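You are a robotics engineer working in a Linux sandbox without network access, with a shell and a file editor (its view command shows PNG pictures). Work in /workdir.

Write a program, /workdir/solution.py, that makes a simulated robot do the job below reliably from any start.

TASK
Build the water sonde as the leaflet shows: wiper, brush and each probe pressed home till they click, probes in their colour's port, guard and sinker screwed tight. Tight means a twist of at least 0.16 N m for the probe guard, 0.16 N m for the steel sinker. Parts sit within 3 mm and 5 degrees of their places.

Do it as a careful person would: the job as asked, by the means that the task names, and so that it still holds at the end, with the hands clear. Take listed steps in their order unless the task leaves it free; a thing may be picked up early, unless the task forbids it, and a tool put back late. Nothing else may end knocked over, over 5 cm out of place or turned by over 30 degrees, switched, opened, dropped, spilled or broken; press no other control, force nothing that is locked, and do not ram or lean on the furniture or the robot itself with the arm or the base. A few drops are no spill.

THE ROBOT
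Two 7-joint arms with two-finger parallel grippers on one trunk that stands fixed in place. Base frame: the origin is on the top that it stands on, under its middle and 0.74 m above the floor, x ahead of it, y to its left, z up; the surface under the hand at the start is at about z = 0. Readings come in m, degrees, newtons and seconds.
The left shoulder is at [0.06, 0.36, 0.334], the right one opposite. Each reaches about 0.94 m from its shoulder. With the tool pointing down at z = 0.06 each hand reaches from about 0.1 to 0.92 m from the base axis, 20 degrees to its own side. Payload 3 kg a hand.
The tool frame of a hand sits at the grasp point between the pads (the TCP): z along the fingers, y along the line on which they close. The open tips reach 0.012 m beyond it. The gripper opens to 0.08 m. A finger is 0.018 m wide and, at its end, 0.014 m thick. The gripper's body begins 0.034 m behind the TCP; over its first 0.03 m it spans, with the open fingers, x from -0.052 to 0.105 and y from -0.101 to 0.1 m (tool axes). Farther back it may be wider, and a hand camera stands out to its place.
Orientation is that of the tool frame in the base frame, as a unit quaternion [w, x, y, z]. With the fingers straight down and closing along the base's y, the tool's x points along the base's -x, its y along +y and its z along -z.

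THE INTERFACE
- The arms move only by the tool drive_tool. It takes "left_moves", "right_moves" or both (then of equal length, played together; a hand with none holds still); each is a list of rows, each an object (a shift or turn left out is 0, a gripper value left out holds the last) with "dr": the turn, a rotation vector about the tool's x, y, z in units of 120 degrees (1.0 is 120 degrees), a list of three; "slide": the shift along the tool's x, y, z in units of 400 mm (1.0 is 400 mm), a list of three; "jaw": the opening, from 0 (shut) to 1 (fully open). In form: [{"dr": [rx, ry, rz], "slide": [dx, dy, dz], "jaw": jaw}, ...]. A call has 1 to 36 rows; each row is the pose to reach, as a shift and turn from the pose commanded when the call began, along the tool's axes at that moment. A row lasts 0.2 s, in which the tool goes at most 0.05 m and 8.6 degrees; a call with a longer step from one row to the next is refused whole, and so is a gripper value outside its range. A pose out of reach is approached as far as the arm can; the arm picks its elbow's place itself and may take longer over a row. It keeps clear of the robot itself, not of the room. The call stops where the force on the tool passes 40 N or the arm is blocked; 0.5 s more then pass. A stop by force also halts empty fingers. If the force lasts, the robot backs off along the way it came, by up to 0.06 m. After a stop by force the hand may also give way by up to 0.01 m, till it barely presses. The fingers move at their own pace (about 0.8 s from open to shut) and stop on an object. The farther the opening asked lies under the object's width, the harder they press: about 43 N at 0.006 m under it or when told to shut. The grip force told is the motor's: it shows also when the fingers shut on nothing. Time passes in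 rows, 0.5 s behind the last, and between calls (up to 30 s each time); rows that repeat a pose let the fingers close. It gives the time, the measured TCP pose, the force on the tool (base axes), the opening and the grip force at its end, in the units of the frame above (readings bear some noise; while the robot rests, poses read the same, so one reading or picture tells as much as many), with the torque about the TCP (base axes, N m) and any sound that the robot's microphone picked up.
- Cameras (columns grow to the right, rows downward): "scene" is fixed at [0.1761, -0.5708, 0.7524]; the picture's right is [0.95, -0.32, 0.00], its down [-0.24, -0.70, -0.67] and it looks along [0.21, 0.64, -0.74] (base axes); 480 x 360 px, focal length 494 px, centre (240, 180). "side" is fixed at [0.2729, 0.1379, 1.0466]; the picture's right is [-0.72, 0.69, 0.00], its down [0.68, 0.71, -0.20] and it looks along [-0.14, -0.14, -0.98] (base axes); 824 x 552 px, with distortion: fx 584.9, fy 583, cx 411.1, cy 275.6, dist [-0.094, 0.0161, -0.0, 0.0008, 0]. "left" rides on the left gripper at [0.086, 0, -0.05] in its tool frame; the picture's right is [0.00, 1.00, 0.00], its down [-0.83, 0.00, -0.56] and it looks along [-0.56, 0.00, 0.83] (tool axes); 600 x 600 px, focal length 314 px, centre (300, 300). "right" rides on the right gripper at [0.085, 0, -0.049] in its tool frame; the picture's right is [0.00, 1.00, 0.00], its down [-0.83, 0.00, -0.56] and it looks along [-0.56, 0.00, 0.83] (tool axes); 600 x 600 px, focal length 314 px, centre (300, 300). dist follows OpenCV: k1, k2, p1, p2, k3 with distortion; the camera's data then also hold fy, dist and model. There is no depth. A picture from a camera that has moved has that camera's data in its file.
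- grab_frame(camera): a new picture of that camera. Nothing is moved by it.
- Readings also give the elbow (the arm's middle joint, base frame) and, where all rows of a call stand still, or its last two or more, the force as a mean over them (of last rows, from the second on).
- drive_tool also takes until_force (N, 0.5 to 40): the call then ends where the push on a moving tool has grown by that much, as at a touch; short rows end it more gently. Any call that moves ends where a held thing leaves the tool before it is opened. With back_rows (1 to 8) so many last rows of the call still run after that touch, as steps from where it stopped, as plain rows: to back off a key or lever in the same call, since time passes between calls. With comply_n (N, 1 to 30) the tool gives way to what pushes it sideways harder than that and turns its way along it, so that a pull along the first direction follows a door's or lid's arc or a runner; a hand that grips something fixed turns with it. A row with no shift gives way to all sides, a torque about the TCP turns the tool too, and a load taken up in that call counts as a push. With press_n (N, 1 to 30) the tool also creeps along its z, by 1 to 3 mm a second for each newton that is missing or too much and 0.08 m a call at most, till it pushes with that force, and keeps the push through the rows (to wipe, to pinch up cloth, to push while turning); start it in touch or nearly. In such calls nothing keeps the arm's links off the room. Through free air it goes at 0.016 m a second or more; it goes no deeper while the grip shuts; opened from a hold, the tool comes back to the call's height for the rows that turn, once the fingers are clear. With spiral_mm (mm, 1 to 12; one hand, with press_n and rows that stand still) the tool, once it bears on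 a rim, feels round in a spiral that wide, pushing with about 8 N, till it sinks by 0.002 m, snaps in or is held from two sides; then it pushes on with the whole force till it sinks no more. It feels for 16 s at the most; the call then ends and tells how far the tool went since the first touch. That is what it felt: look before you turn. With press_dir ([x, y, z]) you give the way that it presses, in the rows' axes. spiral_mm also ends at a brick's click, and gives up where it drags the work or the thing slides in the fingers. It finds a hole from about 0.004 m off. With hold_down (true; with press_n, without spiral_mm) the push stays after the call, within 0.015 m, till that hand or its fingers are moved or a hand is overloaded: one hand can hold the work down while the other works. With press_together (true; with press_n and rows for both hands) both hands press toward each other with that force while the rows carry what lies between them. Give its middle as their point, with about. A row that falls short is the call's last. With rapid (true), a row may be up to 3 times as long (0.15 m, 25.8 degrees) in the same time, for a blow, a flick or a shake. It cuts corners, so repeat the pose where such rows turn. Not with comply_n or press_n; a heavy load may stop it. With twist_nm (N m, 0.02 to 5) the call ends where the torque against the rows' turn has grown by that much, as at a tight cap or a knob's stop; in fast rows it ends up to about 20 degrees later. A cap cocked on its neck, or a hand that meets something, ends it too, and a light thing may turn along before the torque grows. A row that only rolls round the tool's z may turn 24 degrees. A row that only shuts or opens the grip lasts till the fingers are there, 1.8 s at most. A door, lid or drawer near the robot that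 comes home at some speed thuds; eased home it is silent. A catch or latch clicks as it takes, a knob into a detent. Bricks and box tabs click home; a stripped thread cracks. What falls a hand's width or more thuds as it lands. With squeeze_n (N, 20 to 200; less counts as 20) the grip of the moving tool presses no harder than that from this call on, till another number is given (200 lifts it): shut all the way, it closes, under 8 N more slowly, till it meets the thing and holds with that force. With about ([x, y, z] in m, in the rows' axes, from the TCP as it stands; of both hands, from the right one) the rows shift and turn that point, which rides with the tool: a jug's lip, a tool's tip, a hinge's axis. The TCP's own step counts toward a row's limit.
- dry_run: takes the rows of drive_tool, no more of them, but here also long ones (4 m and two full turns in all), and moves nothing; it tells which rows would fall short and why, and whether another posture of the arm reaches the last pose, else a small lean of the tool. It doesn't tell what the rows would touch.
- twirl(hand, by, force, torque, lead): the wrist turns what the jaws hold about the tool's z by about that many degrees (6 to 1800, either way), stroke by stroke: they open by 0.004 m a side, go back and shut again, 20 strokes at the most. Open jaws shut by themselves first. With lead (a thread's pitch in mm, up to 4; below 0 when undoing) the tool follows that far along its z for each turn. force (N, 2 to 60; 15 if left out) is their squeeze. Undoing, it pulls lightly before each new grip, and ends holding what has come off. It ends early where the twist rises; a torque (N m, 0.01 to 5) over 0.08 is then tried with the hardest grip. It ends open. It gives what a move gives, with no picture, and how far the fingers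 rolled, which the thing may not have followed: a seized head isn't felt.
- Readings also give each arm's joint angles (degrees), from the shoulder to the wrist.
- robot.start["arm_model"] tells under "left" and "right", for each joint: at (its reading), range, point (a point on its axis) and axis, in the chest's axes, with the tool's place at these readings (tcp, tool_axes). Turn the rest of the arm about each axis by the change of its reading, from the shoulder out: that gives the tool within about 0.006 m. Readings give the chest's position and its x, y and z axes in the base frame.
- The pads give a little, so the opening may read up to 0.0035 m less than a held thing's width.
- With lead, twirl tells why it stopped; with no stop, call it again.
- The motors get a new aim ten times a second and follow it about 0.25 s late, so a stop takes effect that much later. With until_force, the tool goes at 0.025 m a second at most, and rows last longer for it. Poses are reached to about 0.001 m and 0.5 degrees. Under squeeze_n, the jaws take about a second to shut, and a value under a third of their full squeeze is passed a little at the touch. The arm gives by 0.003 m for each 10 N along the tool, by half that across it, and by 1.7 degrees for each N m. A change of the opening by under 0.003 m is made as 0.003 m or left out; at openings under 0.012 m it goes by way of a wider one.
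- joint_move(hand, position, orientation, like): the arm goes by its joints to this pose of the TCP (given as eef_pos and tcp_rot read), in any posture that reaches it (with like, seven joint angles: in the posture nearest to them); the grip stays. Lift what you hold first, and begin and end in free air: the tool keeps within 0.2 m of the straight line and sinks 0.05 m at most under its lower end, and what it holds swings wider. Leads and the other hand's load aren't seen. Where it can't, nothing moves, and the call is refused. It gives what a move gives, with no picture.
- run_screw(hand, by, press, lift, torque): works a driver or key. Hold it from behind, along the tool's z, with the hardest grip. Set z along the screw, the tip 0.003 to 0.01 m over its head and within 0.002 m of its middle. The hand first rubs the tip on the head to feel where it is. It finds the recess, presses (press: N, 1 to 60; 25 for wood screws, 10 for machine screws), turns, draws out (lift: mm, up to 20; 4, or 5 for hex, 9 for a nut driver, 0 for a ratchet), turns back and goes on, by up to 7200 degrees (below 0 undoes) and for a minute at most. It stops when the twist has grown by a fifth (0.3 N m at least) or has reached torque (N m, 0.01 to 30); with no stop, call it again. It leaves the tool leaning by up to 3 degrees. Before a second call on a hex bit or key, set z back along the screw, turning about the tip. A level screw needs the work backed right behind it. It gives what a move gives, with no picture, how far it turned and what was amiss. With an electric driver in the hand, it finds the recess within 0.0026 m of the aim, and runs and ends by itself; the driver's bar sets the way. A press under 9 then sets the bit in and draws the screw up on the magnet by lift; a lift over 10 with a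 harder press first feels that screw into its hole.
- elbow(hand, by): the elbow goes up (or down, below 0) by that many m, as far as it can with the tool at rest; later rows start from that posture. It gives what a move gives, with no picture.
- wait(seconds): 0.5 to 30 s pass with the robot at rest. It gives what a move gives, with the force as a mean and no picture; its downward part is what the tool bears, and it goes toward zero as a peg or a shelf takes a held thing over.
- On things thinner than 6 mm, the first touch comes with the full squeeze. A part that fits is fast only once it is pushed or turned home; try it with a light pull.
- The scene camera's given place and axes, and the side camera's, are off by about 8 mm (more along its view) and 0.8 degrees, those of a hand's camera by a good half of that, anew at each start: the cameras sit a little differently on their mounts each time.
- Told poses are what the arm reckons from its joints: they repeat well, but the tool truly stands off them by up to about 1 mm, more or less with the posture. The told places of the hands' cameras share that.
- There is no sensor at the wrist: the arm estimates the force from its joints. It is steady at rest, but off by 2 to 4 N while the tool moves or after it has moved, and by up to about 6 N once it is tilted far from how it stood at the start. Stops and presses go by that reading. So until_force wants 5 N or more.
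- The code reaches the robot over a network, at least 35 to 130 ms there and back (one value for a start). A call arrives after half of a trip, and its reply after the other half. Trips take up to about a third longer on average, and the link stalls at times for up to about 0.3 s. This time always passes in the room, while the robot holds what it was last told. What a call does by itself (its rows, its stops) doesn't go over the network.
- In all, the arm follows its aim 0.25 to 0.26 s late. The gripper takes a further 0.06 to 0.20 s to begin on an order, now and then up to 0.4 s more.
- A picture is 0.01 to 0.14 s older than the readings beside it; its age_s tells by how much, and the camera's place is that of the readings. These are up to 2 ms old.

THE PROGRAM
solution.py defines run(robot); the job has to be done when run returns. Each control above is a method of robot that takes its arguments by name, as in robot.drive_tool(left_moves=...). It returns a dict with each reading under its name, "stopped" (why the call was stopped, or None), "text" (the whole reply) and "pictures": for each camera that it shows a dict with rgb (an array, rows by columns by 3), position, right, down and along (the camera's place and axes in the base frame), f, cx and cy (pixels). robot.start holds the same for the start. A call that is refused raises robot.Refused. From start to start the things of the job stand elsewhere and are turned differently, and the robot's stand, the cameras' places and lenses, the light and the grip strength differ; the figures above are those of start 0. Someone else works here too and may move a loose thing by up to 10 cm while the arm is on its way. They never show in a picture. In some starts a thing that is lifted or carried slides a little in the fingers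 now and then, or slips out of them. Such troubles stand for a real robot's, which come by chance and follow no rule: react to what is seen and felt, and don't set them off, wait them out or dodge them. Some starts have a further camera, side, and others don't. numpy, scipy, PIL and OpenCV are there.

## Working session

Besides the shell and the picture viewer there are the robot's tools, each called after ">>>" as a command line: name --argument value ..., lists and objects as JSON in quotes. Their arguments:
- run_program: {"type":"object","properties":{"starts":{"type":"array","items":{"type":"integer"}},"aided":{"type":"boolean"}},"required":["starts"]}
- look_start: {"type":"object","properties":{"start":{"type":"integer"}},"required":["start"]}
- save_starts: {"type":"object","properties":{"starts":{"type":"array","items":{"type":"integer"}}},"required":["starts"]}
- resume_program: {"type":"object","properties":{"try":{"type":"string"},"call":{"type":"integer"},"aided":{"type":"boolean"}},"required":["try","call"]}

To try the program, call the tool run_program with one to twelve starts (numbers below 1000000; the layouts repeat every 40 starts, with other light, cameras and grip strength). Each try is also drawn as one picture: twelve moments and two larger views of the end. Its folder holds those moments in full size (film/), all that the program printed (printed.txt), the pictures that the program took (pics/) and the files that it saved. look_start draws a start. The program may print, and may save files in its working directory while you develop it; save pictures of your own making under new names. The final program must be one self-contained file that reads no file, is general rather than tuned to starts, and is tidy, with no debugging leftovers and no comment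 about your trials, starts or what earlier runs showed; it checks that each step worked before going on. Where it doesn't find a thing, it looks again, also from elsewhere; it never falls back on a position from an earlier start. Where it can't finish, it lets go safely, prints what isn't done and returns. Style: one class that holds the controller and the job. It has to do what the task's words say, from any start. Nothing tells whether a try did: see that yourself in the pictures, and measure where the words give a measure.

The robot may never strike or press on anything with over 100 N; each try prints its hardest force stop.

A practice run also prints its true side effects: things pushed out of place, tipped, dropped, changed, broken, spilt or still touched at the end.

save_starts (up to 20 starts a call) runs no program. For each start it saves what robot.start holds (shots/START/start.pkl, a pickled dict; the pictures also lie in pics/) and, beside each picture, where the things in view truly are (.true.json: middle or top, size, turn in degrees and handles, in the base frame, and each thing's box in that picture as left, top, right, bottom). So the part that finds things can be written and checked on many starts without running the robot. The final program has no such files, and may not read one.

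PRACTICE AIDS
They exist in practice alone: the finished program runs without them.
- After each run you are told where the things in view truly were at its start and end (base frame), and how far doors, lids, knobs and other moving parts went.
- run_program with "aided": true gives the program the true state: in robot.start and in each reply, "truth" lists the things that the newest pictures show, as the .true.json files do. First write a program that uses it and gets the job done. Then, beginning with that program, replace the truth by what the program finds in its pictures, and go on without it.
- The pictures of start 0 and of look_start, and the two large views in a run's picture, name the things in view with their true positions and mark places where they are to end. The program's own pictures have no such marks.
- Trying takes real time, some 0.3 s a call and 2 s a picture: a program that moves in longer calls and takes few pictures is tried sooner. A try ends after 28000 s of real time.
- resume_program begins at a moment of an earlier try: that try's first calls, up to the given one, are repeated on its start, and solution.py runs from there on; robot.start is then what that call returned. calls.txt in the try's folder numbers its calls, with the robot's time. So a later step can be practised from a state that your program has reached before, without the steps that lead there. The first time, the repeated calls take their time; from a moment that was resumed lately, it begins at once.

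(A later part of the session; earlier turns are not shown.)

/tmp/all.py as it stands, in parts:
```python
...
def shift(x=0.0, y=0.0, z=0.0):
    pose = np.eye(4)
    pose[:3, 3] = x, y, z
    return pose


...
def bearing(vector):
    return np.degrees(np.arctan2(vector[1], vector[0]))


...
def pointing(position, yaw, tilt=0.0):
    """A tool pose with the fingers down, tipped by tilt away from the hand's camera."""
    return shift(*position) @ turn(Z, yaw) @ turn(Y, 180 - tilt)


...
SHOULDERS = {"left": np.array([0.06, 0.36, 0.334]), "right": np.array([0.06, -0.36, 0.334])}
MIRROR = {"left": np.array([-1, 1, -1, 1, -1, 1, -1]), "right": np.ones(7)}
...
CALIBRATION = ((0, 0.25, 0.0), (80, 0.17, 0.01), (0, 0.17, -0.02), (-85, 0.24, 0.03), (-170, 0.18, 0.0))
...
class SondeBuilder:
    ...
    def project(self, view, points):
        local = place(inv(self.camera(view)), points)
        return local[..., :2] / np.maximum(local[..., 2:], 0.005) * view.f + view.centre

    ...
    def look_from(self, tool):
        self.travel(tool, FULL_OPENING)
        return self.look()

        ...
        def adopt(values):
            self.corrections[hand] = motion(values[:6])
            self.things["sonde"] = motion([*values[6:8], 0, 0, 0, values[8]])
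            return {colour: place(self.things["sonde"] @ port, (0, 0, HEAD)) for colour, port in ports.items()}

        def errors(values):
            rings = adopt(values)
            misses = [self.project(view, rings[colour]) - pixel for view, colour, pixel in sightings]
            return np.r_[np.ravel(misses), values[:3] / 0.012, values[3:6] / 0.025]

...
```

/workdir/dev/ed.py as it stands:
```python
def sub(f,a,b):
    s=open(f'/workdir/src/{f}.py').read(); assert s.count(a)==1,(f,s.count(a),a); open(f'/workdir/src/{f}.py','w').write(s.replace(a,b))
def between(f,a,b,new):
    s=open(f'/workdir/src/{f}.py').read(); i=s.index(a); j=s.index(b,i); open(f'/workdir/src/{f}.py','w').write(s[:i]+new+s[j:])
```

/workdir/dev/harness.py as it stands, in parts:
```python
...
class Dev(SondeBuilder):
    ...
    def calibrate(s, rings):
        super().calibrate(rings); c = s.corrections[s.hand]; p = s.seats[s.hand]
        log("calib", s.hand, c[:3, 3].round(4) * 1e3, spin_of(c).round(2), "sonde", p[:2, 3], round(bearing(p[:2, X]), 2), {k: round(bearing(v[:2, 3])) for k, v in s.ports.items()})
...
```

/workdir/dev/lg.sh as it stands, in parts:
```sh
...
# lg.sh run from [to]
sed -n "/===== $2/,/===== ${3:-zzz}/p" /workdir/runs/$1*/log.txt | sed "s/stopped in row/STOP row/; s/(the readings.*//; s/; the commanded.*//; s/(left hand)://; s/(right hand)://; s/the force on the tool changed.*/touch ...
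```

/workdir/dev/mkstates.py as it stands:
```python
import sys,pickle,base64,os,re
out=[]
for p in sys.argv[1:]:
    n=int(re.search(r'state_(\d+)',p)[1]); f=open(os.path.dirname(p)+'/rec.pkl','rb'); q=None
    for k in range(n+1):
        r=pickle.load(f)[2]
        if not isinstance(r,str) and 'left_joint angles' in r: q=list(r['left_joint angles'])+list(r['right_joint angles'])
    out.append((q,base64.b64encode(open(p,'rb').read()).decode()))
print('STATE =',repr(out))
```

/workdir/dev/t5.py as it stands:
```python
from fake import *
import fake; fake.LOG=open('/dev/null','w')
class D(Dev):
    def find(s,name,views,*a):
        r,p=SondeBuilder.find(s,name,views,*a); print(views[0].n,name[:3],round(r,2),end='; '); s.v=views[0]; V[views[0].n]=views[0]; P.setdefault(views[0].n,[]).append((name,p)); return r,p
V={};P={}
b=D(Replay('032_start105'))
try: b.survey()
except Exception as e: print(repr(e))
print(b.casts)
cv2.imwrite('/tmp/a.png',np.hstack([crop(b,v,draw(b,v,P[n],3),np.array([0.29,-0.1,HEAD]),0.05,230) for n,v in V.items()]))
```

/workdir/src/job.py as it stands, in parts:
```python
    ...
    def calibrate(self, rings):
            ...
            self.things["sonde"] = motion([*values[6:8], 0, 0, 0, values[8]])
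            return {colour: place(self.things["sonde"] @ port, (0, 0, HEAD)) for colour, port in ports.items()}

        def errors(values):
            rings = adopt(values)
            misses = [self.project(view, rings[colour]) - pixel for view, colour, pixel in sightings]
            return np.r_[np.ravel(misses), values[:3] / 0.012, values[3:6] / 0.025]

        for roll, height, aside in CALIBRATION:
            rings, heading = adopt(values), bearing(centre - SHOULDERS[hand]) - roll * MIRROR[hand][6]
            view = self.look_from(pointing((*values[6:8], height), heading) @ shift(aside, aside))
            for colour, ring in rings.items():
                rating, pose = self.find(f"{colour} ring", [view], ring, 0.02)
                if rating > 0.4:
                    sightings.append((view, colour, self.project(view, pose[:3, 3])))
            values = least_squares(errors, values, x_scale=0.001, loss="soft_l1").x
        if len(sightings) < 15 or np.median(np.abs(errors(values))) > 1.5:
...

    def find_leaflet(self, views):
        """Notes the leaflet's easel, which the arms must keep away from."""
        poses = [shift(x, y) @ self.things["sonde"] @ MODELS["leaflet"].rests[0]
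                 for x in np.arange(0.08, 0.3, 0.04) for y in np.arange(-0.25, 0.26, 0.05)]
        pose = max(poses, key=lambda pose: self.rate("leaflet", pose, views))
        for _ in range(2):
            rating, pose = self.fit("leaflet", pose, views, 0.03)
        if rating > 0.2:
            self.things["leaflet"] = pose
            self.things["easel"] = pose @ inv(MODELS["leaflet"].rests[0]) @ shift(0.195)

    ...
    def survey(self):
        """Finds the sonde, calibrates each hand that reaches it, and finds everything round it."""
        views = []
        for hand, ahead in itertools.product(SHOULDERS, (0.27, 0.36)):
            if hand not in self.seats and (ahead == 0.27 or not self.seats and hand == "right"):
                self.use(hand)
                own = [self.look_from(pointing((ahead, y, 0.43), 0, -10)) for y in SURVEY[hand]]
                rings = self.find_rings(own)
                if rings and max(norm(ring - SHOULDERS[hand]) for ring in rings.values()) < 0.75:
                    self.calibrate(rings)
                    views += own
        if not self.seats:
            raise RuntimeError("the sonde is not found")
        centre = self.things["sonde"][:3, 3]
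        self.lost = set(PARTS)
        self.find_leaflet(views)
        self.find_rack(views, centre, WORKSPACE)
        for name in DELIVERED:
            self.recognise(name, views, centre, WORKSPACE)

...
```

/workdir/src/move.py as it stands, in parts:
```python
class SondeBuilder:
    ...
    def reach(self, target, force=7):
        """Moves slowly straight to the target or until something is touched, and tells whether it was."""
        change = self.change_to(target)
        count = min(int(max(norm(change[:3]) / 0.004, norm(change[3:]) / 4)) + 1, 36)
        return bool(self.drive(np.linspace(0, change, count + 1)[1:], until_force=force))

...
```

View /tmp/a.png

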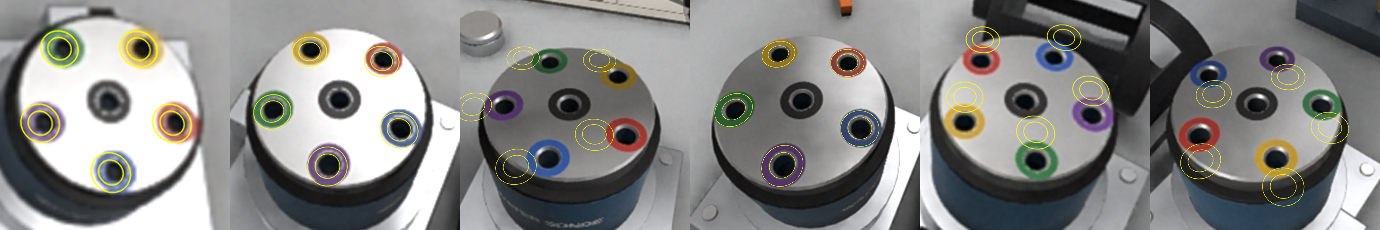

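```bash
cd /workdir/dev && cat > /tmp/e.py <<'EOF'
from ed import *
between('job','        for roll, height, aside in CALIBRATION:','    def find_leaflet','''        for count, (roll, height, aside) in enumerate(2 * CALIBRATION, 1):
            rings, heading = adopt(values), bearing(centre - SHOULDERS[hand]) - roll * MIRROR[hand][6]
            view = self.look_from(pointing((*values[6:8], height), heading) @ shift(aside, aside))
            for colour, ring in rings.items():
                rating, pose = self.find(f"{colour} ring", [view], ring, 0.05)
                if rating > 0.5:
                    sightings.append((view, colour, self.project(view, pose[:3, 3])))
            values = least_squares(errors, values, x_scale=0.001, loss="soft_l1").x
            if count >= len(CALIBRATION) and len(sightings) >= 20 and np.median(np.abs(errors(values))) < 1.5:
                self.seats[hand], self.ports = self.things["sonde"], ports
                return

''')
sub('job','''                    self.calibrate(rings)
                    views += own
        if not self.seats:
            raise RuntimeError("the sonde is not found")
''','''                    self.calibrate(rings)
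                    views += own if hand in self.seats else []
        if not self.seats:
            raise RuntimeError("the sonde is not found")
        self.things["sonde"] = np.array([*self.seats.values()][-1])
''')
EOF
PYTHONPATH=. python /tmp/e.py; sed -i 's/super().calibrate(rings); c = s.corrections\[s.hand\]; p = s.seats\[s.hand\]/super().calibrate(rings); c = s.corrections[s.hand]; p = s.things["sonde"]/' harness.py;  sed -i 's/^print(b.casts)/print(b.corrections["left"][:3,3], spin_of(b.corrections["left"]), b.seats)/' t5.py; python t5.py; grep -h calib ../runs/032*/log.txt | cut -c1-90;  cat ../runs/03[2]*/log.txt | grep -c dry
```

```text
8 red 0.79; 8 yel 0.76; 8 gre 0.78; 8 blu 0.78; 8 pur 0.77; 13 red 0.8; 13 yel 0.8; 13 gre 0.8; 13 blu 0.79; 13 pur 0.8; 18 red 0.77; 18 yel 0.77; 18 gre 0.79; 18 blu 0.75; 18 pur 0.78; EOFError(21)
[-0.0037 -0.0042 -0.0063] [ 0.0134 -0.0587  0.0743] {}
calib left [ 1.8  2.5 -2. ] [ 0.13 -0.74  0.45] sonde [ 0.2911 -0.0992] 0.07 {'red': -108,
calib right [ -0.1  -2.4 -10.5] [-0.19  0.44 -0.19] sonde [ 0.2891 -0.1001] 0.23 {'red': -
calib left [-0.3  4.5 -7.5] [-0.07 -0.51  0.28] sonde [0.2889 0.0001] 0.27 {'red': -108, '
calib right [ 2.1  1.9 -2.4] [-0.4  -0.08 -0.02] sonde [ 0.2908 -0.0004] 0.1 {'red': -108,
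calib left [-0.7 -3.4  5.7] [-0.07 -0.2   0.04] sonde [0.2907 0.0012] 0.17 {'red': -108, '
calib right [-1.2  0.5 -5.2] [ 0.36  0.14 -0.4 ] sonde [ 0.2898 -0.0003] 0.07 {'red': -108
calib left [-1.3  1.9  5.1] [-0.28 -0.2  -0.2 ] sonde [ 0.2402 -0.0487] 0.36 {'red': -108,
calib right [ 3.2  6.3 -4.2] [ 0.33 -0.07 -0.51] sonde [ 0.2389 -0.0504] 0.2 {'red': -108,
calib left [-2.2 -1.  -3.3] [ 0.31  0.04 -0.21] sonde [ 0.2899 -0.0012] -0.0 {'red': -108,
calib right [ 2.2  3.1 -6.6] [-0.01 -0.03 -0.14] sonde [0.2905 0.0006] -0.32 {'red': -108,
calib left [-2.6 -2.4  1.2] [ 0.36 -0.39  0.11] sonde [0.2909 0.0009] 0.04 {'red': -108, '
calib right [-1.9  3.4  8.1] [ 0.23 -0.1  -0.18] sonde [ 0.289  -0.0004] 0.44 {'red': -108
calib left [-3.4 -1.8  1. ] [-0.2   0.31 -0.04] sonde [ 0.2911 -0.0007] -0.08 {'red': -108
calib right [ 5.2  0.7 -2. ] [-0.26  0.43 -0.35] sonde [0.29   0.0012] -0.15 {'red': -108,
calib left [-3.6  0.3  4.7] [0.04 0.19 0.38] sonde [0.2887 0.    ] 0.02 {'red': -108, 'yel
calib right [ 0.6  2.1 -4.7] [ 0.49 -0.4   0.04] sonde [ 0.2906 -0.0003] -0.2 {'red': -108
calib left [ 8.4  4.5 -7.7] [0.12 0.29 0.3 ] sonde [ 0.2891 -0.1005] -0.09 {'red': -108, '
calib right [ 1.4 -3.6  1.3] [ 0.04 -0.24 -0.62] sonde [ 0.2907 -0.0991] 0.69 {'red': -108
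calib left [ 6.8 -1.5  4.4] [ 0.35 -0.33  0.34] sonde [0.2909 0.0003] -0.17 {'red': -108, 
calib right [ 2.8 -4.9  3.2] [ 0.03  0.44 -0.85] sonde [ 0.2895 -0.0003] 0.21 {'red': -108
calib left [ 1.5  1.7 -1. ] [ 0.05  0.17 -0.27] sonde [ 0.2895 -0.0011] 0.06 {'red': -108,
calib right [ 2.9 -1.1  2.8] [-0.45  0.28  0.35] sonde [0.2908 0.0005] -0.46 {'red': -108,
1
```

```bash
cd /workdir && f(){ grep -B$3 -A${4:-0} "$2" runs/032_start$1/log.txt | sed "s/stopped in row/STOP row/; s/(the readings.*//; s/; the commanded.*//; s/the force on the tool changed.*/touch/; s/'//g; s/until_force/uf/; s/ Tz[-0-9.]*//" | cut -c1-150; echo; }; f 100 "RECOVER guard" 8; f 104 "RECOVER guard" 8; f 102 "RECOVER" 8; f 110 "RECOVER sinker" 6; f 104 "passed its" 3 2; f 107 "passed its" 3 2; f 111 "RECOVER guard" 7;  grep -h "^plan" runs/032*/log.txt | grep -v "probe 0\|wiper 0\|None" | awk '{print $2,$3,$4,$6,$8,$10}' | tr '\n' ';'
```

```text
  #235 t392.3 r 4  p[0.5085 -0.2930 0.4502] F[-1 -2 0] g0.08 q[-62 -28 57 113 21 94 -14]
  #236 t395.0 r JM  p[0.5209 -0.3034 0.4496] F[-1 -0 2] g0.08 q[6 -14 4 115 -7 85 -50]
  #238 t398.0 r 10  p[0.5947 -0.2906 0.1922] F[-1 -0 -1] g0.048 q[6 12 4 124 -12 51 -44]
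hover guard #239 r0.61 d [0.5 0.5 0. ] err[-0.6 0.3 -0.9] yaw 60.8 true 142.0 tilt 90
  #240 t399.3 r 3  p[0.5960 -0.2903 0.0919] F[-1 -1 0] g0.048 q[6 24 3 124 -14 39 -40]
  #241 t400.9 r 5 {uf: 8} p[0.5963 -0.2899 0.0723] F[-1 -1 -0] g0.048 q[6 26 3 124 -15 37 -40]
  #242 t403.0 r 8 {uf: 8} p[0.5958 -0.2897 0.0419] F[-0 -1 -0] g0.048 q[7 31 2 123 -16 34 -38]
  #243 t404.4 r 1  p[0.5959 -0.2897 0.0421] F[0 -1 -0] g0.0 q[7 31 2 123 -16 34 -38]
RECOVER guard

  #221 t348.8 r 12  p[0.4929 -0.2408 0.2687] F[0 -1 -1] g0.0475 q[9 -12 6 142 1 50 -60]
hover guard #222 r0.29 d [  0.7 -13.2   0. ] err[-4.7 -11.4 22.5] yaw 0.0 true -147.0 tilt 90
  #224 t350.3 r 3  p[0.4931 -0.2529 0.2672] F[0 -0 -0] g0.0475 q[9 -13 5 143 2 49 -63]
hover guard #225 r0.30 d [ 0.4 -2.7  0. ] err[-4.3 -14.1 22.5] yaw 0.0 true -147.0 tilt 90
  #226 t351.6 r 3  p[0.4938 -0.2567 0.1681] F[1 -1 -0] g0.0475 q[8 -1 5 148 0 33 -62]
  #227 t353.4 r 6 {uf: 8} p[0.4942 -0.2561 0.1486] F[1 0 1] g0.0475 q[8 2 5 148 0 30 -62]
  #228 t355.6 r 8 {uf: 8} p[0.4937 -0.2561 0.1175] F[-0 -0 0] g0.0475 q[8 7 5 148 -2 25 -60]
  #229 t357.0 r 1  p[0.4936 -0.2561 0.1176] F[0 -0 0] g0.0 q[8 7 5 148 -2 25 -60]
RECOVER guard

  #171 t305.2 l 3  p[0.2539 0.0047 0.4502] F[0 0 -1] g0.0799 q[18 -27 35 122 12 91 -21]
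  #172 t308.6 l JM  p[0.4126 0.6776 0.4677] F[-0 -1 0] g0.0799 q[32 -38 -56 115 -31 87 -2]
  #174 t314.6 r 22  p[0.2874 0.0102 0.2040] F[1 -0 -1] g0.0799 q[70 -8 -9 150 -22 38 89]
  #175 t316.6 r 7  p[0.2011 0.0099 0.0654] F[1 0 1] g0.0799 q[75 12 -8 154 -40 16 119]
hover brush #176 r0.87 d [-1.1 -2.2  0. ] err[-0.9 -0.2 -0.3] yaw 107.9 true 107.0 tilt 0
  #177 t318.6 r 6 {uf: 8} p[0.2003 0.0088 0.0438] F[1 1 1] g0.0799 q[83 16 -15 153 -40 12 120]
  #178 t320.7 r 8 {uf: 8} p[0.2004 0.0069 0.0142] F[1 0 1] g0.0799 q[94 24 -25 153 -29 4 113]
  #179 t322.0 r 1  p[0.2005 0.0071 0.0148] F[-0 -0 -0] g0.0 q[95 24 -25 153 -29 5 113] STOP row 1 (right hand): the held thing left the tool
RECOVER brush
--
  #233 t417.7 r 14  p[0.4193 -0.2516 0.0620] F[1 0 -0] g0.0799 q[-7 11 20 159 -10 12 -112]
hover brush #234 r0.76 d [ 2.9 -3.4  0. ] err[5.5 -6.7 -1.1] yaw 134.5 true -136.0 tilt 0
  #235 t420.2 r 9  p[0.4197 -0.2502 0.4501] F[2 -0 -1] g0.0799 q[-10 -35 20 132 13 82 -129]
  #236 t421.9 r JM  p[0.4233 -0.2540 0.4498] F[-1 0 0] g0.0799 q[24 -33 -7 132 -2 81 -116]
  #238 t425.4 r 14  p[0.4207 -0.2533 0.0627] F[0 -0 -1] g0.0799 q[35 10 -15 158 20 14 -134]
hover brush #239 r0.76 d [ 0.3 -0.2  0. ] err[5.8 -6.9 -1.1] yaw 134.9 true -136.0 tilt 0
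  #240 t427.3 r 6 {uf: 8} p[0.4229 -0.2543 0.0425] F[0 0 0] g0.0799 q[32 15 -10 156 26 11 -138]
  #241 t429.8 r 8 {uf: 8} p[0.4230 -0.2545 0.0125] F[1 1 1] g0.0799 q[25 21 -3 154 31 6 -143] STOP row 8 (right hand): touch
RECOVER brush

  #291 t471.3 l 5  p[0.2491 -0.0928 0.4506] F[0 -0 -0] g0.08 q[26 -14 37 112 7 82 -18]
  #292 t473.7 l JM  p[0.2230 -0.1225 0.4497] F[-0 -0 1] g0.08 q[64 -11 2 114 13 76 -86]
  #294 t477.3 l 13  p[0.1844 -0.2815 0.0654] F[2 -1 1] g0.058 q[72 39 6 105 13 34 -85]
hover sinker #295 r0.26 d [-0.1 -0.1  0. ] err[1.1 -0.0 0.0] yaw 0.0 true -18.0 tilt 0
  #296 t478.6 l 5 {uf: 8} p[0.1840 -0.2824 0.0575] F[0 -1 0] g0.058 q[72 40 7 105 13 33 -85] left hand out of reach, approached as far as the arm can:
  #297 t481.7 l 11 {uf: 8} p[0.1870 -0.2829 0.0615] F[-0 -0 0] g0.058 q[15 96 84 99 -90 76 -36] the left forearm leant on something, up to 28 N STOP r
RECOVER sinker
--
held sinker #308 r0.36 d [-0.2 -0.1 -0.4] err[3.0 2.0 -0.4] yaw -134.4 true -18.0 tilt 0
held sinker #308 r0.47 d [-0.  0. -0.] err[1.7 0.9 0.2] yaw -0.0 true -18.0 tilt 0
held sinker #308 r0.37 d [-0.4  0.5 -0.5] err[1.4 1.0 -2.5] yaw -49.9 true -18.0 tilt 0
note sinker [ 0.1836 -0.2822  0.    ] err[1.6 0.8 0.0] yaw 0.0 true -18.0 tilt 0
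plan sinker 0 left tilt 12 w 0.042 cost 7.4 2.7s
  #310 t503.2 l 6  p[0.1852 -0.2827 0.0679] F[-0 -1 0] g0.058 q[15 98 86 100 -92 77 -36] the left forearm leant on something, up to 85 N STOP row 6 (l
RECOVER sinker

held wiper #65 r0.33 d [-0.1  0.1  1.3] err[1.0 0.9 1.4] yaw -18.2 true -99.0 tilt 0
  #66 t93.5 r 5 {uf: 7} p[0.2909 0.0003 0.1736] F[1 -1 -0] g0.0149 q[77 -5 -20 151 -3 33 -162]
  #67 t95.3 r 7 {uf: 7} p[0.2906 0.0004 0.1585] F[0 0 -4] g0.0149 q[77 -2 -20 152 -2 30 -162] STOP row 6 (right hand): touch
  #68 t96.6 r 8 {press_n: 30} p[0.2908 0.0008 0.1542] F[-0 0 0] g0.0149 q[77 -1 -20 151 -1 29 -163] heard: snap STOP row 4 (right hand): the force on 
  #69 t98.4 r 6 {press_n: 2} p[0.2908 0.0008 0.1542] F[-1 -1 3] g0.0149 q[77 -1 -20 151 -1 30 -163]
note wiper [0.2906 0.0007 0.0942] err[0.6 0.8 1.2] yaw -18.1 true -99.0 tilt 0

  #64 t92.8 r 5 {uf: 7} p[0.2898 0.0008 0.1746] F[0 0 -0] g0.0148 q[92 -5 -35 150 -6 34 -160]
  #65 t94.4 r 7 {uf: 7} p[0.2901 0.0007 0.1631] F[1 -0 1] g0.0148 q[92 -3 -35 151 -4 32 -162] STOP row 5 (right hand): touch
  #66 t95.8 r 4 {press_n: 12} p[0.2903 0.0011 0.1601] F[0 -3 11] g0.0148 q[92 -2 -35 151 -3 32 -162]
  #67 t97.2 r 8 {press_n: 30} p[0.2905 0.0010 0.1548] F[0 -0 1] g0.0148 q[92 -2 -34 151 -2 31 -163] heard: snap STOP row 5 (right hand): the force on 
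  #68 t99.0 r 6 {press_n: 2} p[0.2905 0.0010 0.1548] F[0 -0 1] g0.0148 q[92 -2 -34 151 -2 31 -163]
note wiper [0.2901 0.0015 0.0938] err[0.2 0.6 0.8] yaw 71.9 true 2.0 tilt 1

  #241 t404.6 l 17  p[0.4081 0.0985 0.2685] F[0 1 0] g0.0481 q[38 -14 -1 145 -0 50 -98]
hover guard #242 r0.56 d [0.5 0.3 0. ] err[-0.6 -0.6 -0.5] yaw 0.0 true 59.0 tilt 0
  #243 t406.0 l 3  p[0.4079 0.0999 0.1683] F[-1 1 2] g0.0481 q[38 -2 -1 150 0 33 -98]
  #244 t407.8 l 6 {uf: 8} p[0.4079 0.0993 0.1480] F[0 1 1] g0.0481 q[38 1 -1 150 0 30 -98]
  #245 t410.0 l 8 {uf: 8} p[0.4082 0.0989 0.1171] F[1 1 2] g0.0481 q[37 6 -0 150 1 24 -99]
  #246 t411.7 l 1  p[0.4082 0.0989 0.1172] F[0 1 2] g0.0312 q[37 6 -0 150 1 24 -99]
  #247 t413.0 l 2  p[0.4090 0.0990 0.1679] F[-0 -0 -1] g0.0055 q[37 -2 0 150 1 32 -99] STOP row 2 (left hand): the held thing left the tool
RECOVER guard
--
hover guard #268 r0.54 d [0.2 0.4 0. ] err[0.1 -0.6 -0.5] yaw 0.0 true 58.0 tilt 0
  #269 t449.6 l 3  p[0.4052 0.1020 0.1679] F[1 0 3] g0.0481 q[28 -3 9 150 1 33 -99]
  #270 t451.2 l 5 {uf: 8} p[0.4056 0.1013 0.1477] F[-0 0 2] g0.0481 q[27 0 10 150 -0 29 -98]
  #271 t453.5 l 8 {uf: 8} p[0.4043 0.1010 0.1186] F[-0 -1 2] g0.0481 q[27 5 9 151 -2 24 -96]
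  #272 t455.2 l 1  p[0.4043 0.1010 0.1187] F[-1 -1 2] g0.031 q[27 5 9 151 -2 24 -96]
  #273 t456.2 l 2  p[0.4044 0.1022 0.1682] F[1 -0 -2] g0.031 q[27 -3 10 150 1 33 -99]
  #275 t458.2 l 12  p[0.4042 0.1019 0.3040] F[-0 -1 -1] g0.0 q[30 -18 6 143 2 56 -100] STOP row 4 (left hand): the held thing left the tool
RECOVER guard
--
plan guard 4 left tilt 45 w 0.0125 cost 8.9 1.5s
  #295 t496.2 l 22  p[0.4198 -0.0593 0.2022] F[0 0 0] g0.0287 q[32 29 16 96 2 87 -37]
  #296 t498.9 l 10  p[0.3957 -0.0539 0.2306] F[0 0 -0] g0.0287 q[38 31 9 90 10 102 19]
hover guard #297 r0.41 d [0.3 0.8 0. ] err[-1.0 -1.1 -0.9] yaw -27.0 true -117.0 tilt 90
  #298 t500.3 l 3  p[0.3967 -0.0531 0.1300] F[-0 1 1] g0.0287 q[39 39 8 93 9 91 17]
  #299 t501.9 l 5 {uf: 8} p[0.3966 -0.0535 0.1102] F[0 0 -0] g0.0287 q[39 41 8 93 9 89 17]
  #300 t503.6 l 8 {uf: 8} p[0.3968 -0.0540 0.0969] F[0 1 0] g0.0287 q[39 43 8 92 9 88 16] STOP row 6 (left hand): touch
RECOVER guard

brush 0 left 0 0.014 4.2;guard 3 right 80 0.0315 8.5;guard 3 right 55 0.0315 6.0;guard 0 right 0 0.0315 1.7;sinker 0 right -25 0.042 5.3;brush 0 right 0 0.014 3.2;guard 4 right 45 0.0125 8.5;guard 0 left 0 0.0315 1.9;sinker 0 right 0 0.042 2.4;brush 3 right 12 0.013 13.8;brush 14 left 110 0.068 18.3;brush 14 right 92 0.068 5.2;brush 0 left 0 0.068 6.0;guard 3 right 35 0.0315 5.7;guard 0 left 0 0.0315 1.9;sinker 0 left 0 0.042 2.5;brush 0 left 0 0.068 5.8;guard 4 right 45 0.0125 10.5;guard 0 right 0 0.0315 1.5;sinker 0 right -12 0.042 2.9;brush 0 right 0 0.014 3.2;guard 3 right -80 0.0125 11.2;guard 0 right 0 0.0315 0.9;guard 3 right -80 0.0125 10.8;guard 0 right 0 0.0315 0.8;sinker 0 right 12 0.042 6.5;red probe 9 tilt w cost;red probe 9 tilt w cost;red probe 9 tilt w cost;red probe 9 tilt w cost;red probe 9 tilt w cost;red probe 9 tilt w cost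;red probe 9 tilt w cost;red probe 9 tilt w cost;red probe 9 tilt w cost;brush 0 left 0 0.014 4.2;guard 3 right 35 0.0315 5.2;guard 0 right 0 0.0315 1.5;sinker 0 left 0 0.042 3.1;brush 0 right 0 0.014 3.5;guard 4 left 45 0.0315 6.3;guard 0 left 0 0.0315 1.1;sinker 0 left 0 0.042 2.3;brush 2 right 0 0.013 9.7;brush 0 right -12 0.014 4.2;guard 3 right 67 0.0315 14.0;guard 9 left 92 0.0125 6.9;guard 3 right 35 0.0315 5.4;guard 0 right 0 0.0315 1.7;sinker 0 left 0 0.042 3.2;brush 0 left 0 0.014 4.8;brush 0 left 0 0.014 3.1;guard 4 left 67 0.0315 7.3;guard 0 left 0 0.0315 0.9;sinker 0 left 12 0.042 4.5;sinker 0 left 12 0.042 7.4;sinker 0 left -45 0.042 7.7;brush 0 right 0 0.068 6.1;guard 4 left 67 0.0315 11.5;guard 0 left 0 0.0315 1.0;guard 0 left 0 0.0315 1.0;guard 4 left 45 0.0125 8.9;guard 4 right 45 0.0125 9.1;guard 0 left 0 0.0315 1.9;sinker 0 left 0 0.042 2.1;
```

```bash
cd /workdir; ls; wc -l src/*.py; cat mk.sh; cat rs.sh; cat src/head.py
```

```text
dev
mk.sh
mont.py
pics
rs.sh
runs
shots
solution.py
src
start0
tab.py
  213 src/head.py
  536 src/job.py
  252 src/move.py
  318 src/see.py
 1319 total
#!/bin/bash
# mk.sh [dev [extra python line]]
cd /workdir
cat src/head.py src/move.py src/see.py src/job.py > solution.py
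if [ "$1" = dev ]; then cat dev/harness.py >> solution.py; echo "$2" >> solution.py; fi
python -c "import solution" && wc -l solution.py; rm -rf __pycache__
#!/bin/bash
# rs.sh state.pkl... [script.py]
cd /workdir; ./mk.sh dev; python dev/mkstates.py $(printf "%s\n" "$@" | grep pkl$) >> solution.py; for a in "$@"; do [[ $a == *.py ]] && cat $a >> solution.py; done; true
"""Builds the water sonde: wiper, five probes, brush, guard and sinker, in the leaflet's order.

The hand cameras find every thing by matching a model of it, and calibrate themselves on the
sonde's port rings. Each part is looked at again just before it is taken and while it is held,
is seated by touch, and is checked by its click, its height or its twist.
Poses are 4x4 matrices in the base frame; lengths are in metres and angles in degrees.
"""

import itertools
from contextlib import suppress
from operator import itemgetter
from types import SimpleNamespace as Record

import cv2
import numpy as np
from numpy.linalg import inv, norm
from scipy.optimize import least_squares, linear_sum_assignment, minimize
from scipy.spatial.transform import Rotation, Slerp

X, Y, Z = range(3)
first = itemgetter(0)


def shift(x=0.0, y=0.0, z=0.0):
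    pose = np.eye(4)
    pose[:3, 3] = x, y, z
    return pose


def turn(axis, degrees):
    """The rotation about X, Y or Z; an array of angles gives an array of rotations."""
    angle = np.radians(degrees)
    i, j = (axis + 1) % 3, (axis + 2) % 3
    pose = np.zeros(np.shape(angle) + (4, 4)) + np.eye(4)
    pose[..., i, i] = pose[..., j, j] = np.cos(angle)
    pose[..., j, i], pose[..., i, j] = np.sin(angle), -np.sin(angle)
    return pose


def motion(vector):
    """The pose made of a shift and a rotation vector in radians."""
    pose = shift(*vector[:3])
    pose[:3, :3] = cv2.Rodrigues(np.array(vector[3:], float))[0]
    return pose


def spin_of(pose):
    return Rotation.from_matrix(pose[:3, :3]).as_rotvec(degrees=True)


def place(pose, points):
    return np.asarray(points) @ pose[:3, :3].T + pose[:3, 3]


def bearing(vector):
    return np.degrees(np.arctan2(vector[1], vector[0]))


def wrap(degrees, middle=0.0):
    return (degrees - middle + 180) % 360 - 180 + middle


def pointing(position, yaw, tilt=0.0):
    """A tool pose with the fingers down, tipped by tilt away from the hand's camera."""
    return shift(*position) @ turn(Z, yaw) @ turn(Y, 180 - tilt)


def apart(pose, other):
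    """How far one pose is from another, as a length and an angle."""
    change = inv(pose) @ other
    return norm(change[:3, 3]), norm(spin_of(change))


def piece(bottom, top, radius, weight=0.0, half=None, at=(0, 0)):
    """An upright prism with rounded corners. Its weight tells how it looks: above 0 it shows
    the thing's cue, below 0 it does not, 0 leaves that open, and None is never drawn."""
    half = np.array(half or (radius, radius))
    angles = np.radians(np.arange(7.5, 360, 15))
    around = np.c_[np.cos(angles), np.sin(angles)]
    rim = np.sign(around) * (half - radius) + radius * around + at
    corners = np.vstack([np.c_[rim, np.full(len(rim), z)] for z in (bottom, top)])
    return Record(bottom=bottom, top=top, radius=radius, half=half, at=at, weight=weight, corners=corners)


def box_skin(low, high, spacing=0.014):
    """Points spread over the faces of a box."""
    axes = map(np.linspace, low, high, (np.subtract(high, low) / spacing).astype(int) + 2)
    points = np.array(list(itertools.product(*axes)))
    return points[(np.isclose(points, low) | np.isclose(points, high)).any(axis=1)]


def finger_skin(outline):
    """Points spread over a stretch of a finger that has this outline in the tool's y and z."""
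    edges = np.linspace(outline, np.roll(outline, 1, axis=0), 4, endpoint=False).reshape(-1, 2)
    return np.array([(x, y, z) for x in (-0.009, 0, 0.009) for y, z in edges])


def corners_of(pieces):
    return np.vstack([p.corners for p in pieces])


def resting(pieces, attitude):
    """The pose of a thing that lies on the top in this attitude, with its middle over the origin."""
    middle, corners = place(attitude, (0, 0, pieces[-1].top / 2)), place(attitude, corners_of(pieces))
    return shift(*-middle[:2], -corners[:, Z].min()) @ attitude


def slant(tool):
    """How far a tool is from pointing straight down."""
    return np.degrees(np.arccos(np.clip(-tool[Z, Z], -1, 1)))


# The robot. The left arm reads its odd joints mirrored.
SHOULDERS = {"left": np.array([0.06, 0.36, 0.334]), "right": np.array([0.06, -0.36, 0.334])}
MIRROR = {"left": np.array([-1, 1, -1, 1, -1, 1, -1]), "right": np.ones(7)}
UPPER_ARM, FOREARM, WRIST = np.array([[0.0825, 0, 0.316], [-0.0825, 0, 0.384], [-0.088, 0, 0.207]])
LIMITS = np.array([[-164, 164], [-99, 99], [-164, 164], [6, 174], [-164, 164], [-33, 179], [-209, 119]])
PARKED = np.array([35, -40, -57, 115, -33, 88, 0])
STROKE = {"left": (95, -190), "right": (-190, 95)}
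FULL_OPENING, HIGH = 0.08, 0.45
FINGER = [finger_skin([(0, 0.010), (0.015, 0.010), (0.015, -0.006), (0, -0.006)]),
          finger_skin([(0.008, -0.006), (0.016, -0.006), (0.027, -0.022), (0.013, -0.022)]),
          finger_skin([(0.013, -0.022), (0.027, -0.022), (0.027, -0.036), (0.006, -0.036), (0.006, -0.029)])]
PALM = box_skin((-1, -0.101, -0.11), (1, 0.101, -0.034), (0.5, 0.01, 0.01))
PALM[:, X] *= 0.011 - 0.2 * PALM[:, Z]
PALM = np.vstack([PALM, box_skin((-0.053, -0.018, -0.096), (-0.032, 0.018, -0.049)),
                  box_skin((0.075, -0.022, -0.095), (0.106, 0.022, -0.046)),
                  box_skin((0.035, -0.01, -0.105), (0.07, 0.01, -0.075)),
                  box_skin((-0.036, -0.088, -0.15), (0.036, 0.088, -0.11), 0.03),
                  box_skin((-0.042, -0.042, -0.28), (0.042, 0.042, -0.15), 0.04)])
FIXTURES = [(shift(), [piece(0, 0.05, 0.048), piece(0.04, 0.1, 0.005, half=(0.07, 0.028)),
                       piece(0, 1.2, 0.01, half=(0.035, 0.025))])]
FIXTURES += [(shift(*shoulder[:2]), [piece(0, 0.42, 0.075), piece(0, 0.02, 0.02, half=(0.09, 0.095), at=(-0.06, 0))])
             for shoulder in SHOULDERS.values()]
BERTH = [piece(0, 0.42, 0.08), piece(0, 0.16, 0.095), piece(0, 0.04, 0.04, half=(0.11, 0.115), at=(-0.06, 0))]
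KEEP_OUT = {hand: FIXTURES[:1] + [(shift(*shoulder[:2]), BERTH) for shoulder in SHOULDERS.values()]
            + [(shift(*SHOULDERS[idle][:2]) @ turn(Z, PARKED[0] * MIRROR[idle][0]),
                [piece(0, 0.5, 0.085, half=(0.085, 0.155))])]
            for hand, idle in itertools.permutations(SHOULDERS)}

# The job. A part's origin is the middle of its foot, and z is up once it is built in.
HUES = {"red": (2, 0.3), "yellow": (42, 0.25), "green": (133, 0.12), "blue": (224, 0.3), "purple": (272, 0.12),
        "orange": (18, 0.35)}
COLOURS = ("red", "yellow", "green", "blue", "purple")
HEAD, PORT_CIRCLE, RACK_FOOT, THREAD_TURNS = 0.105, 0.029, 0.010, 3
RACK_CELLS = np.array([(x, y, RACK_FOOT) for x in (-0.05, 0, 0.05) for y in (-0.025, 0.025)])
UPRIGHT = np.eye(4)


def grip(height, width, spins=range(0, 360, 15), cost=0.0, aside=(0, 0), slack=0.016, rough=False):
    """A place to hold a part, on its axis or aside of it, and the turns of the fingers that suit it.
    A rough grip only serves to move the part to a better place."""
    return Record(point=np.array([*aside, height]), width=width, opening=min(width + slack, FULL_OPENING),
                  spins=spins, cost=cost, rough=rough)


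def part(cue, pieces, attitudes, grips, home, entry, lead=0.0, symmetry=0, stand=0.0):
    """attitudes: the ways it can lie, first on its side; home: height of its foot when built in; entry: how
    far above that it meets its seat; lead: its thread's pitch; symmetry: 0 if it is round."""
    rests = [shift(z=stand)] + [resting(pieces, attitude) for attitude in attitudes]
    return Record(cue=cue, pieces=pieces, rests=rests, grips=grips, home=home, entry=entry,
                  lead=lead, symmetry=symmetry)


PARTS = {"wiper": part(
    "edges", [piece(0, 0.012, 0.004), piece(0.012, 0.074, 0.0075, 1), piece(0.074, 0.084, 0.003, 0.01)],
    [turn(Y, 90)], [grip(0.062, 0.015), grip(0.070, 0.015, cost=1), grip(0.04, 0.015, cost=2, rough=True)],
    0.093, 0.012, stand=RACK_FOOT)}
PARTS.update({f"{colour} probe": part(
    colour, [piece(0, 0.012, 0.004, -1), piece(0.012, 0.020, 0.007, -1), piece(0.020, 0.064, 0.007, 1),
             piece(0.064, 0.071, 0.007, -1), piece(0.071, 0.074, 0.0055, -1)],
    [turn(Y, 90)], [grip(0.056, 0.014), grip(0.066, 0.014, cost=1)]
    + [grip(height, 0.014, cost=2, rough=True) for height in (0.04, 0.02)], 0.093, 0.012, stand=RACK_FOOT)
    for colour in COLOURS})
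RACKED = tuple(PARTS)
PARTS["brush"] = part(
    "orange", [piece(0, 0.006, 0.001, -1, (0.033, 0.004)), piece(0.006, 0.015, 0.001, 1, (0.034, 0.006)),
               piece(0.006, 0.0155, 0.007, 1)],
    [turn(X, 90), turn(X, 180)],
    [grip(0.0145, 0.014, (0, 180)), grip(0.0145, 0.068, (90, 270), 2), grip(0.008, 0.068, (90, 270), 2, rough=True)]
    + [grip(height, 0.013, (-skew, skew, 180 - skew, 180 + skew), 3 + skew / 20, (x, 0), 0.016 + skew / 1100, True)
       for height in (0.0145, 0.006) for x in (-0.022, 0, 0.022) for skew in (0, 25, 45, 60)],
    0.168, 0.009, symmetry=180)
PARTS["guard"] = part(
    "dark", [piece(0, 0.020, 0.0425, 0.7), piece(0.020, 0.095, 0.0425, 0.25), piece(0.095, 0.101, 0.0425, 1),
             piece(0.101, 0.119, 0.016, 2), piece(0.119, 0.131, 0.004)],
    [turn(Y, 90), turn(Y, 143)],
    [grip(0.118, 0.0315)] + [grip(height, 0.0125, (0, 180), 3, (-0.038, 0), rough=True) for height in (0.04, 0.072)]
    + [grip(0.004, 0.004, (0, 180), 0, (0, y), 0.022, True) for y in (-0.04, 0.04)],
    0.0955, 0.0095, lead=0.0015)
PARTS["sinker"] = part(
    "edges", [piece(0, 0.02, 0.021, 1), piece(0, 0, 0.021, 1), piece(0.02, 0.02, 0.021, 1), piece(0.022, 0.022, 0.019, 1)],
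    [turn(Y, 90), turn(Y, 180)],
    [grip(0.016, 0.042), grip(0.022, 0.042, cost=1.5), grip(0.007, 0.042, rough=True)], 0.214, 0.0125, lead=0.00125)
DELIVERED = {"guard": 1, "brush": 0, "sinker": 0}

MODELS = dict(PARTS)
MODELS.update({f"{colour} ring": Record(
    cue=colour, pieces=[piece(0, 0.0001, 0.008, 1), piece(0.0001, 0.0002, 0.005, -1)],
    rests=[shift(z=HEAD)], symmetry=0) for colour in COLOURS})
MODELS["sonde"] = Record(pieces=[piece(0, 0.006, 0.001, half=(0.06, 0.07)), piece(0.006, 0.035, 0.05),
                                 piece(0.006, 0.035, 0.002, None, (0.012, 0.018), (0.057, -0.007)),
                                 piece(0.035, HEAD, 0.039)])
MODELS["rack"] = Record(pieces=[piece(0, 0.022, 0.001, half=(0.075, 0.05))])
MODELS["leaflet"] = Record(
    cue="cream", pieces=[piece(0, 0.305, 0.001, 1, (0.002, 0.21))], rests=[turn(Y, 30)], symmetry=360)
MODELS["easel"] = Record(pieces=[piece(0, 0.05 * k, 0.001, None, (0.195 - 0.029 * k, 0.21)) for k in range(1, 6)])

SURVEY = {"left": (0.22, 0.0), "right": (-0.5, -0.26, -0.02)}
CALIBRATION = ((0, 0.25, 0.0), (80, 0.17, 0.01), (0, 0.17, -0.02), (-85, 0.24, 0.03), (-170, 0.18, 0.0))
TAPS = [0.002 * ring * np.exp(1j * np.pi * k / 3 / max(ring, 1)) for ring in (1, 0, 2) for k in range(6 * ring or 1)]
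TILTS = [sign * tilt for tilt in (12, 25, 35, 45, 55, 67, 80, 92, 110, 130, 140, 152, 165) for sign in (1, -1)] + [0]
HOVER, TWIST, ATTEMPTS, WORKSPACE, SEEN, EASY, WORST = 0.05, 0.3, 10, 0.48, 0.2, 9, 18
```

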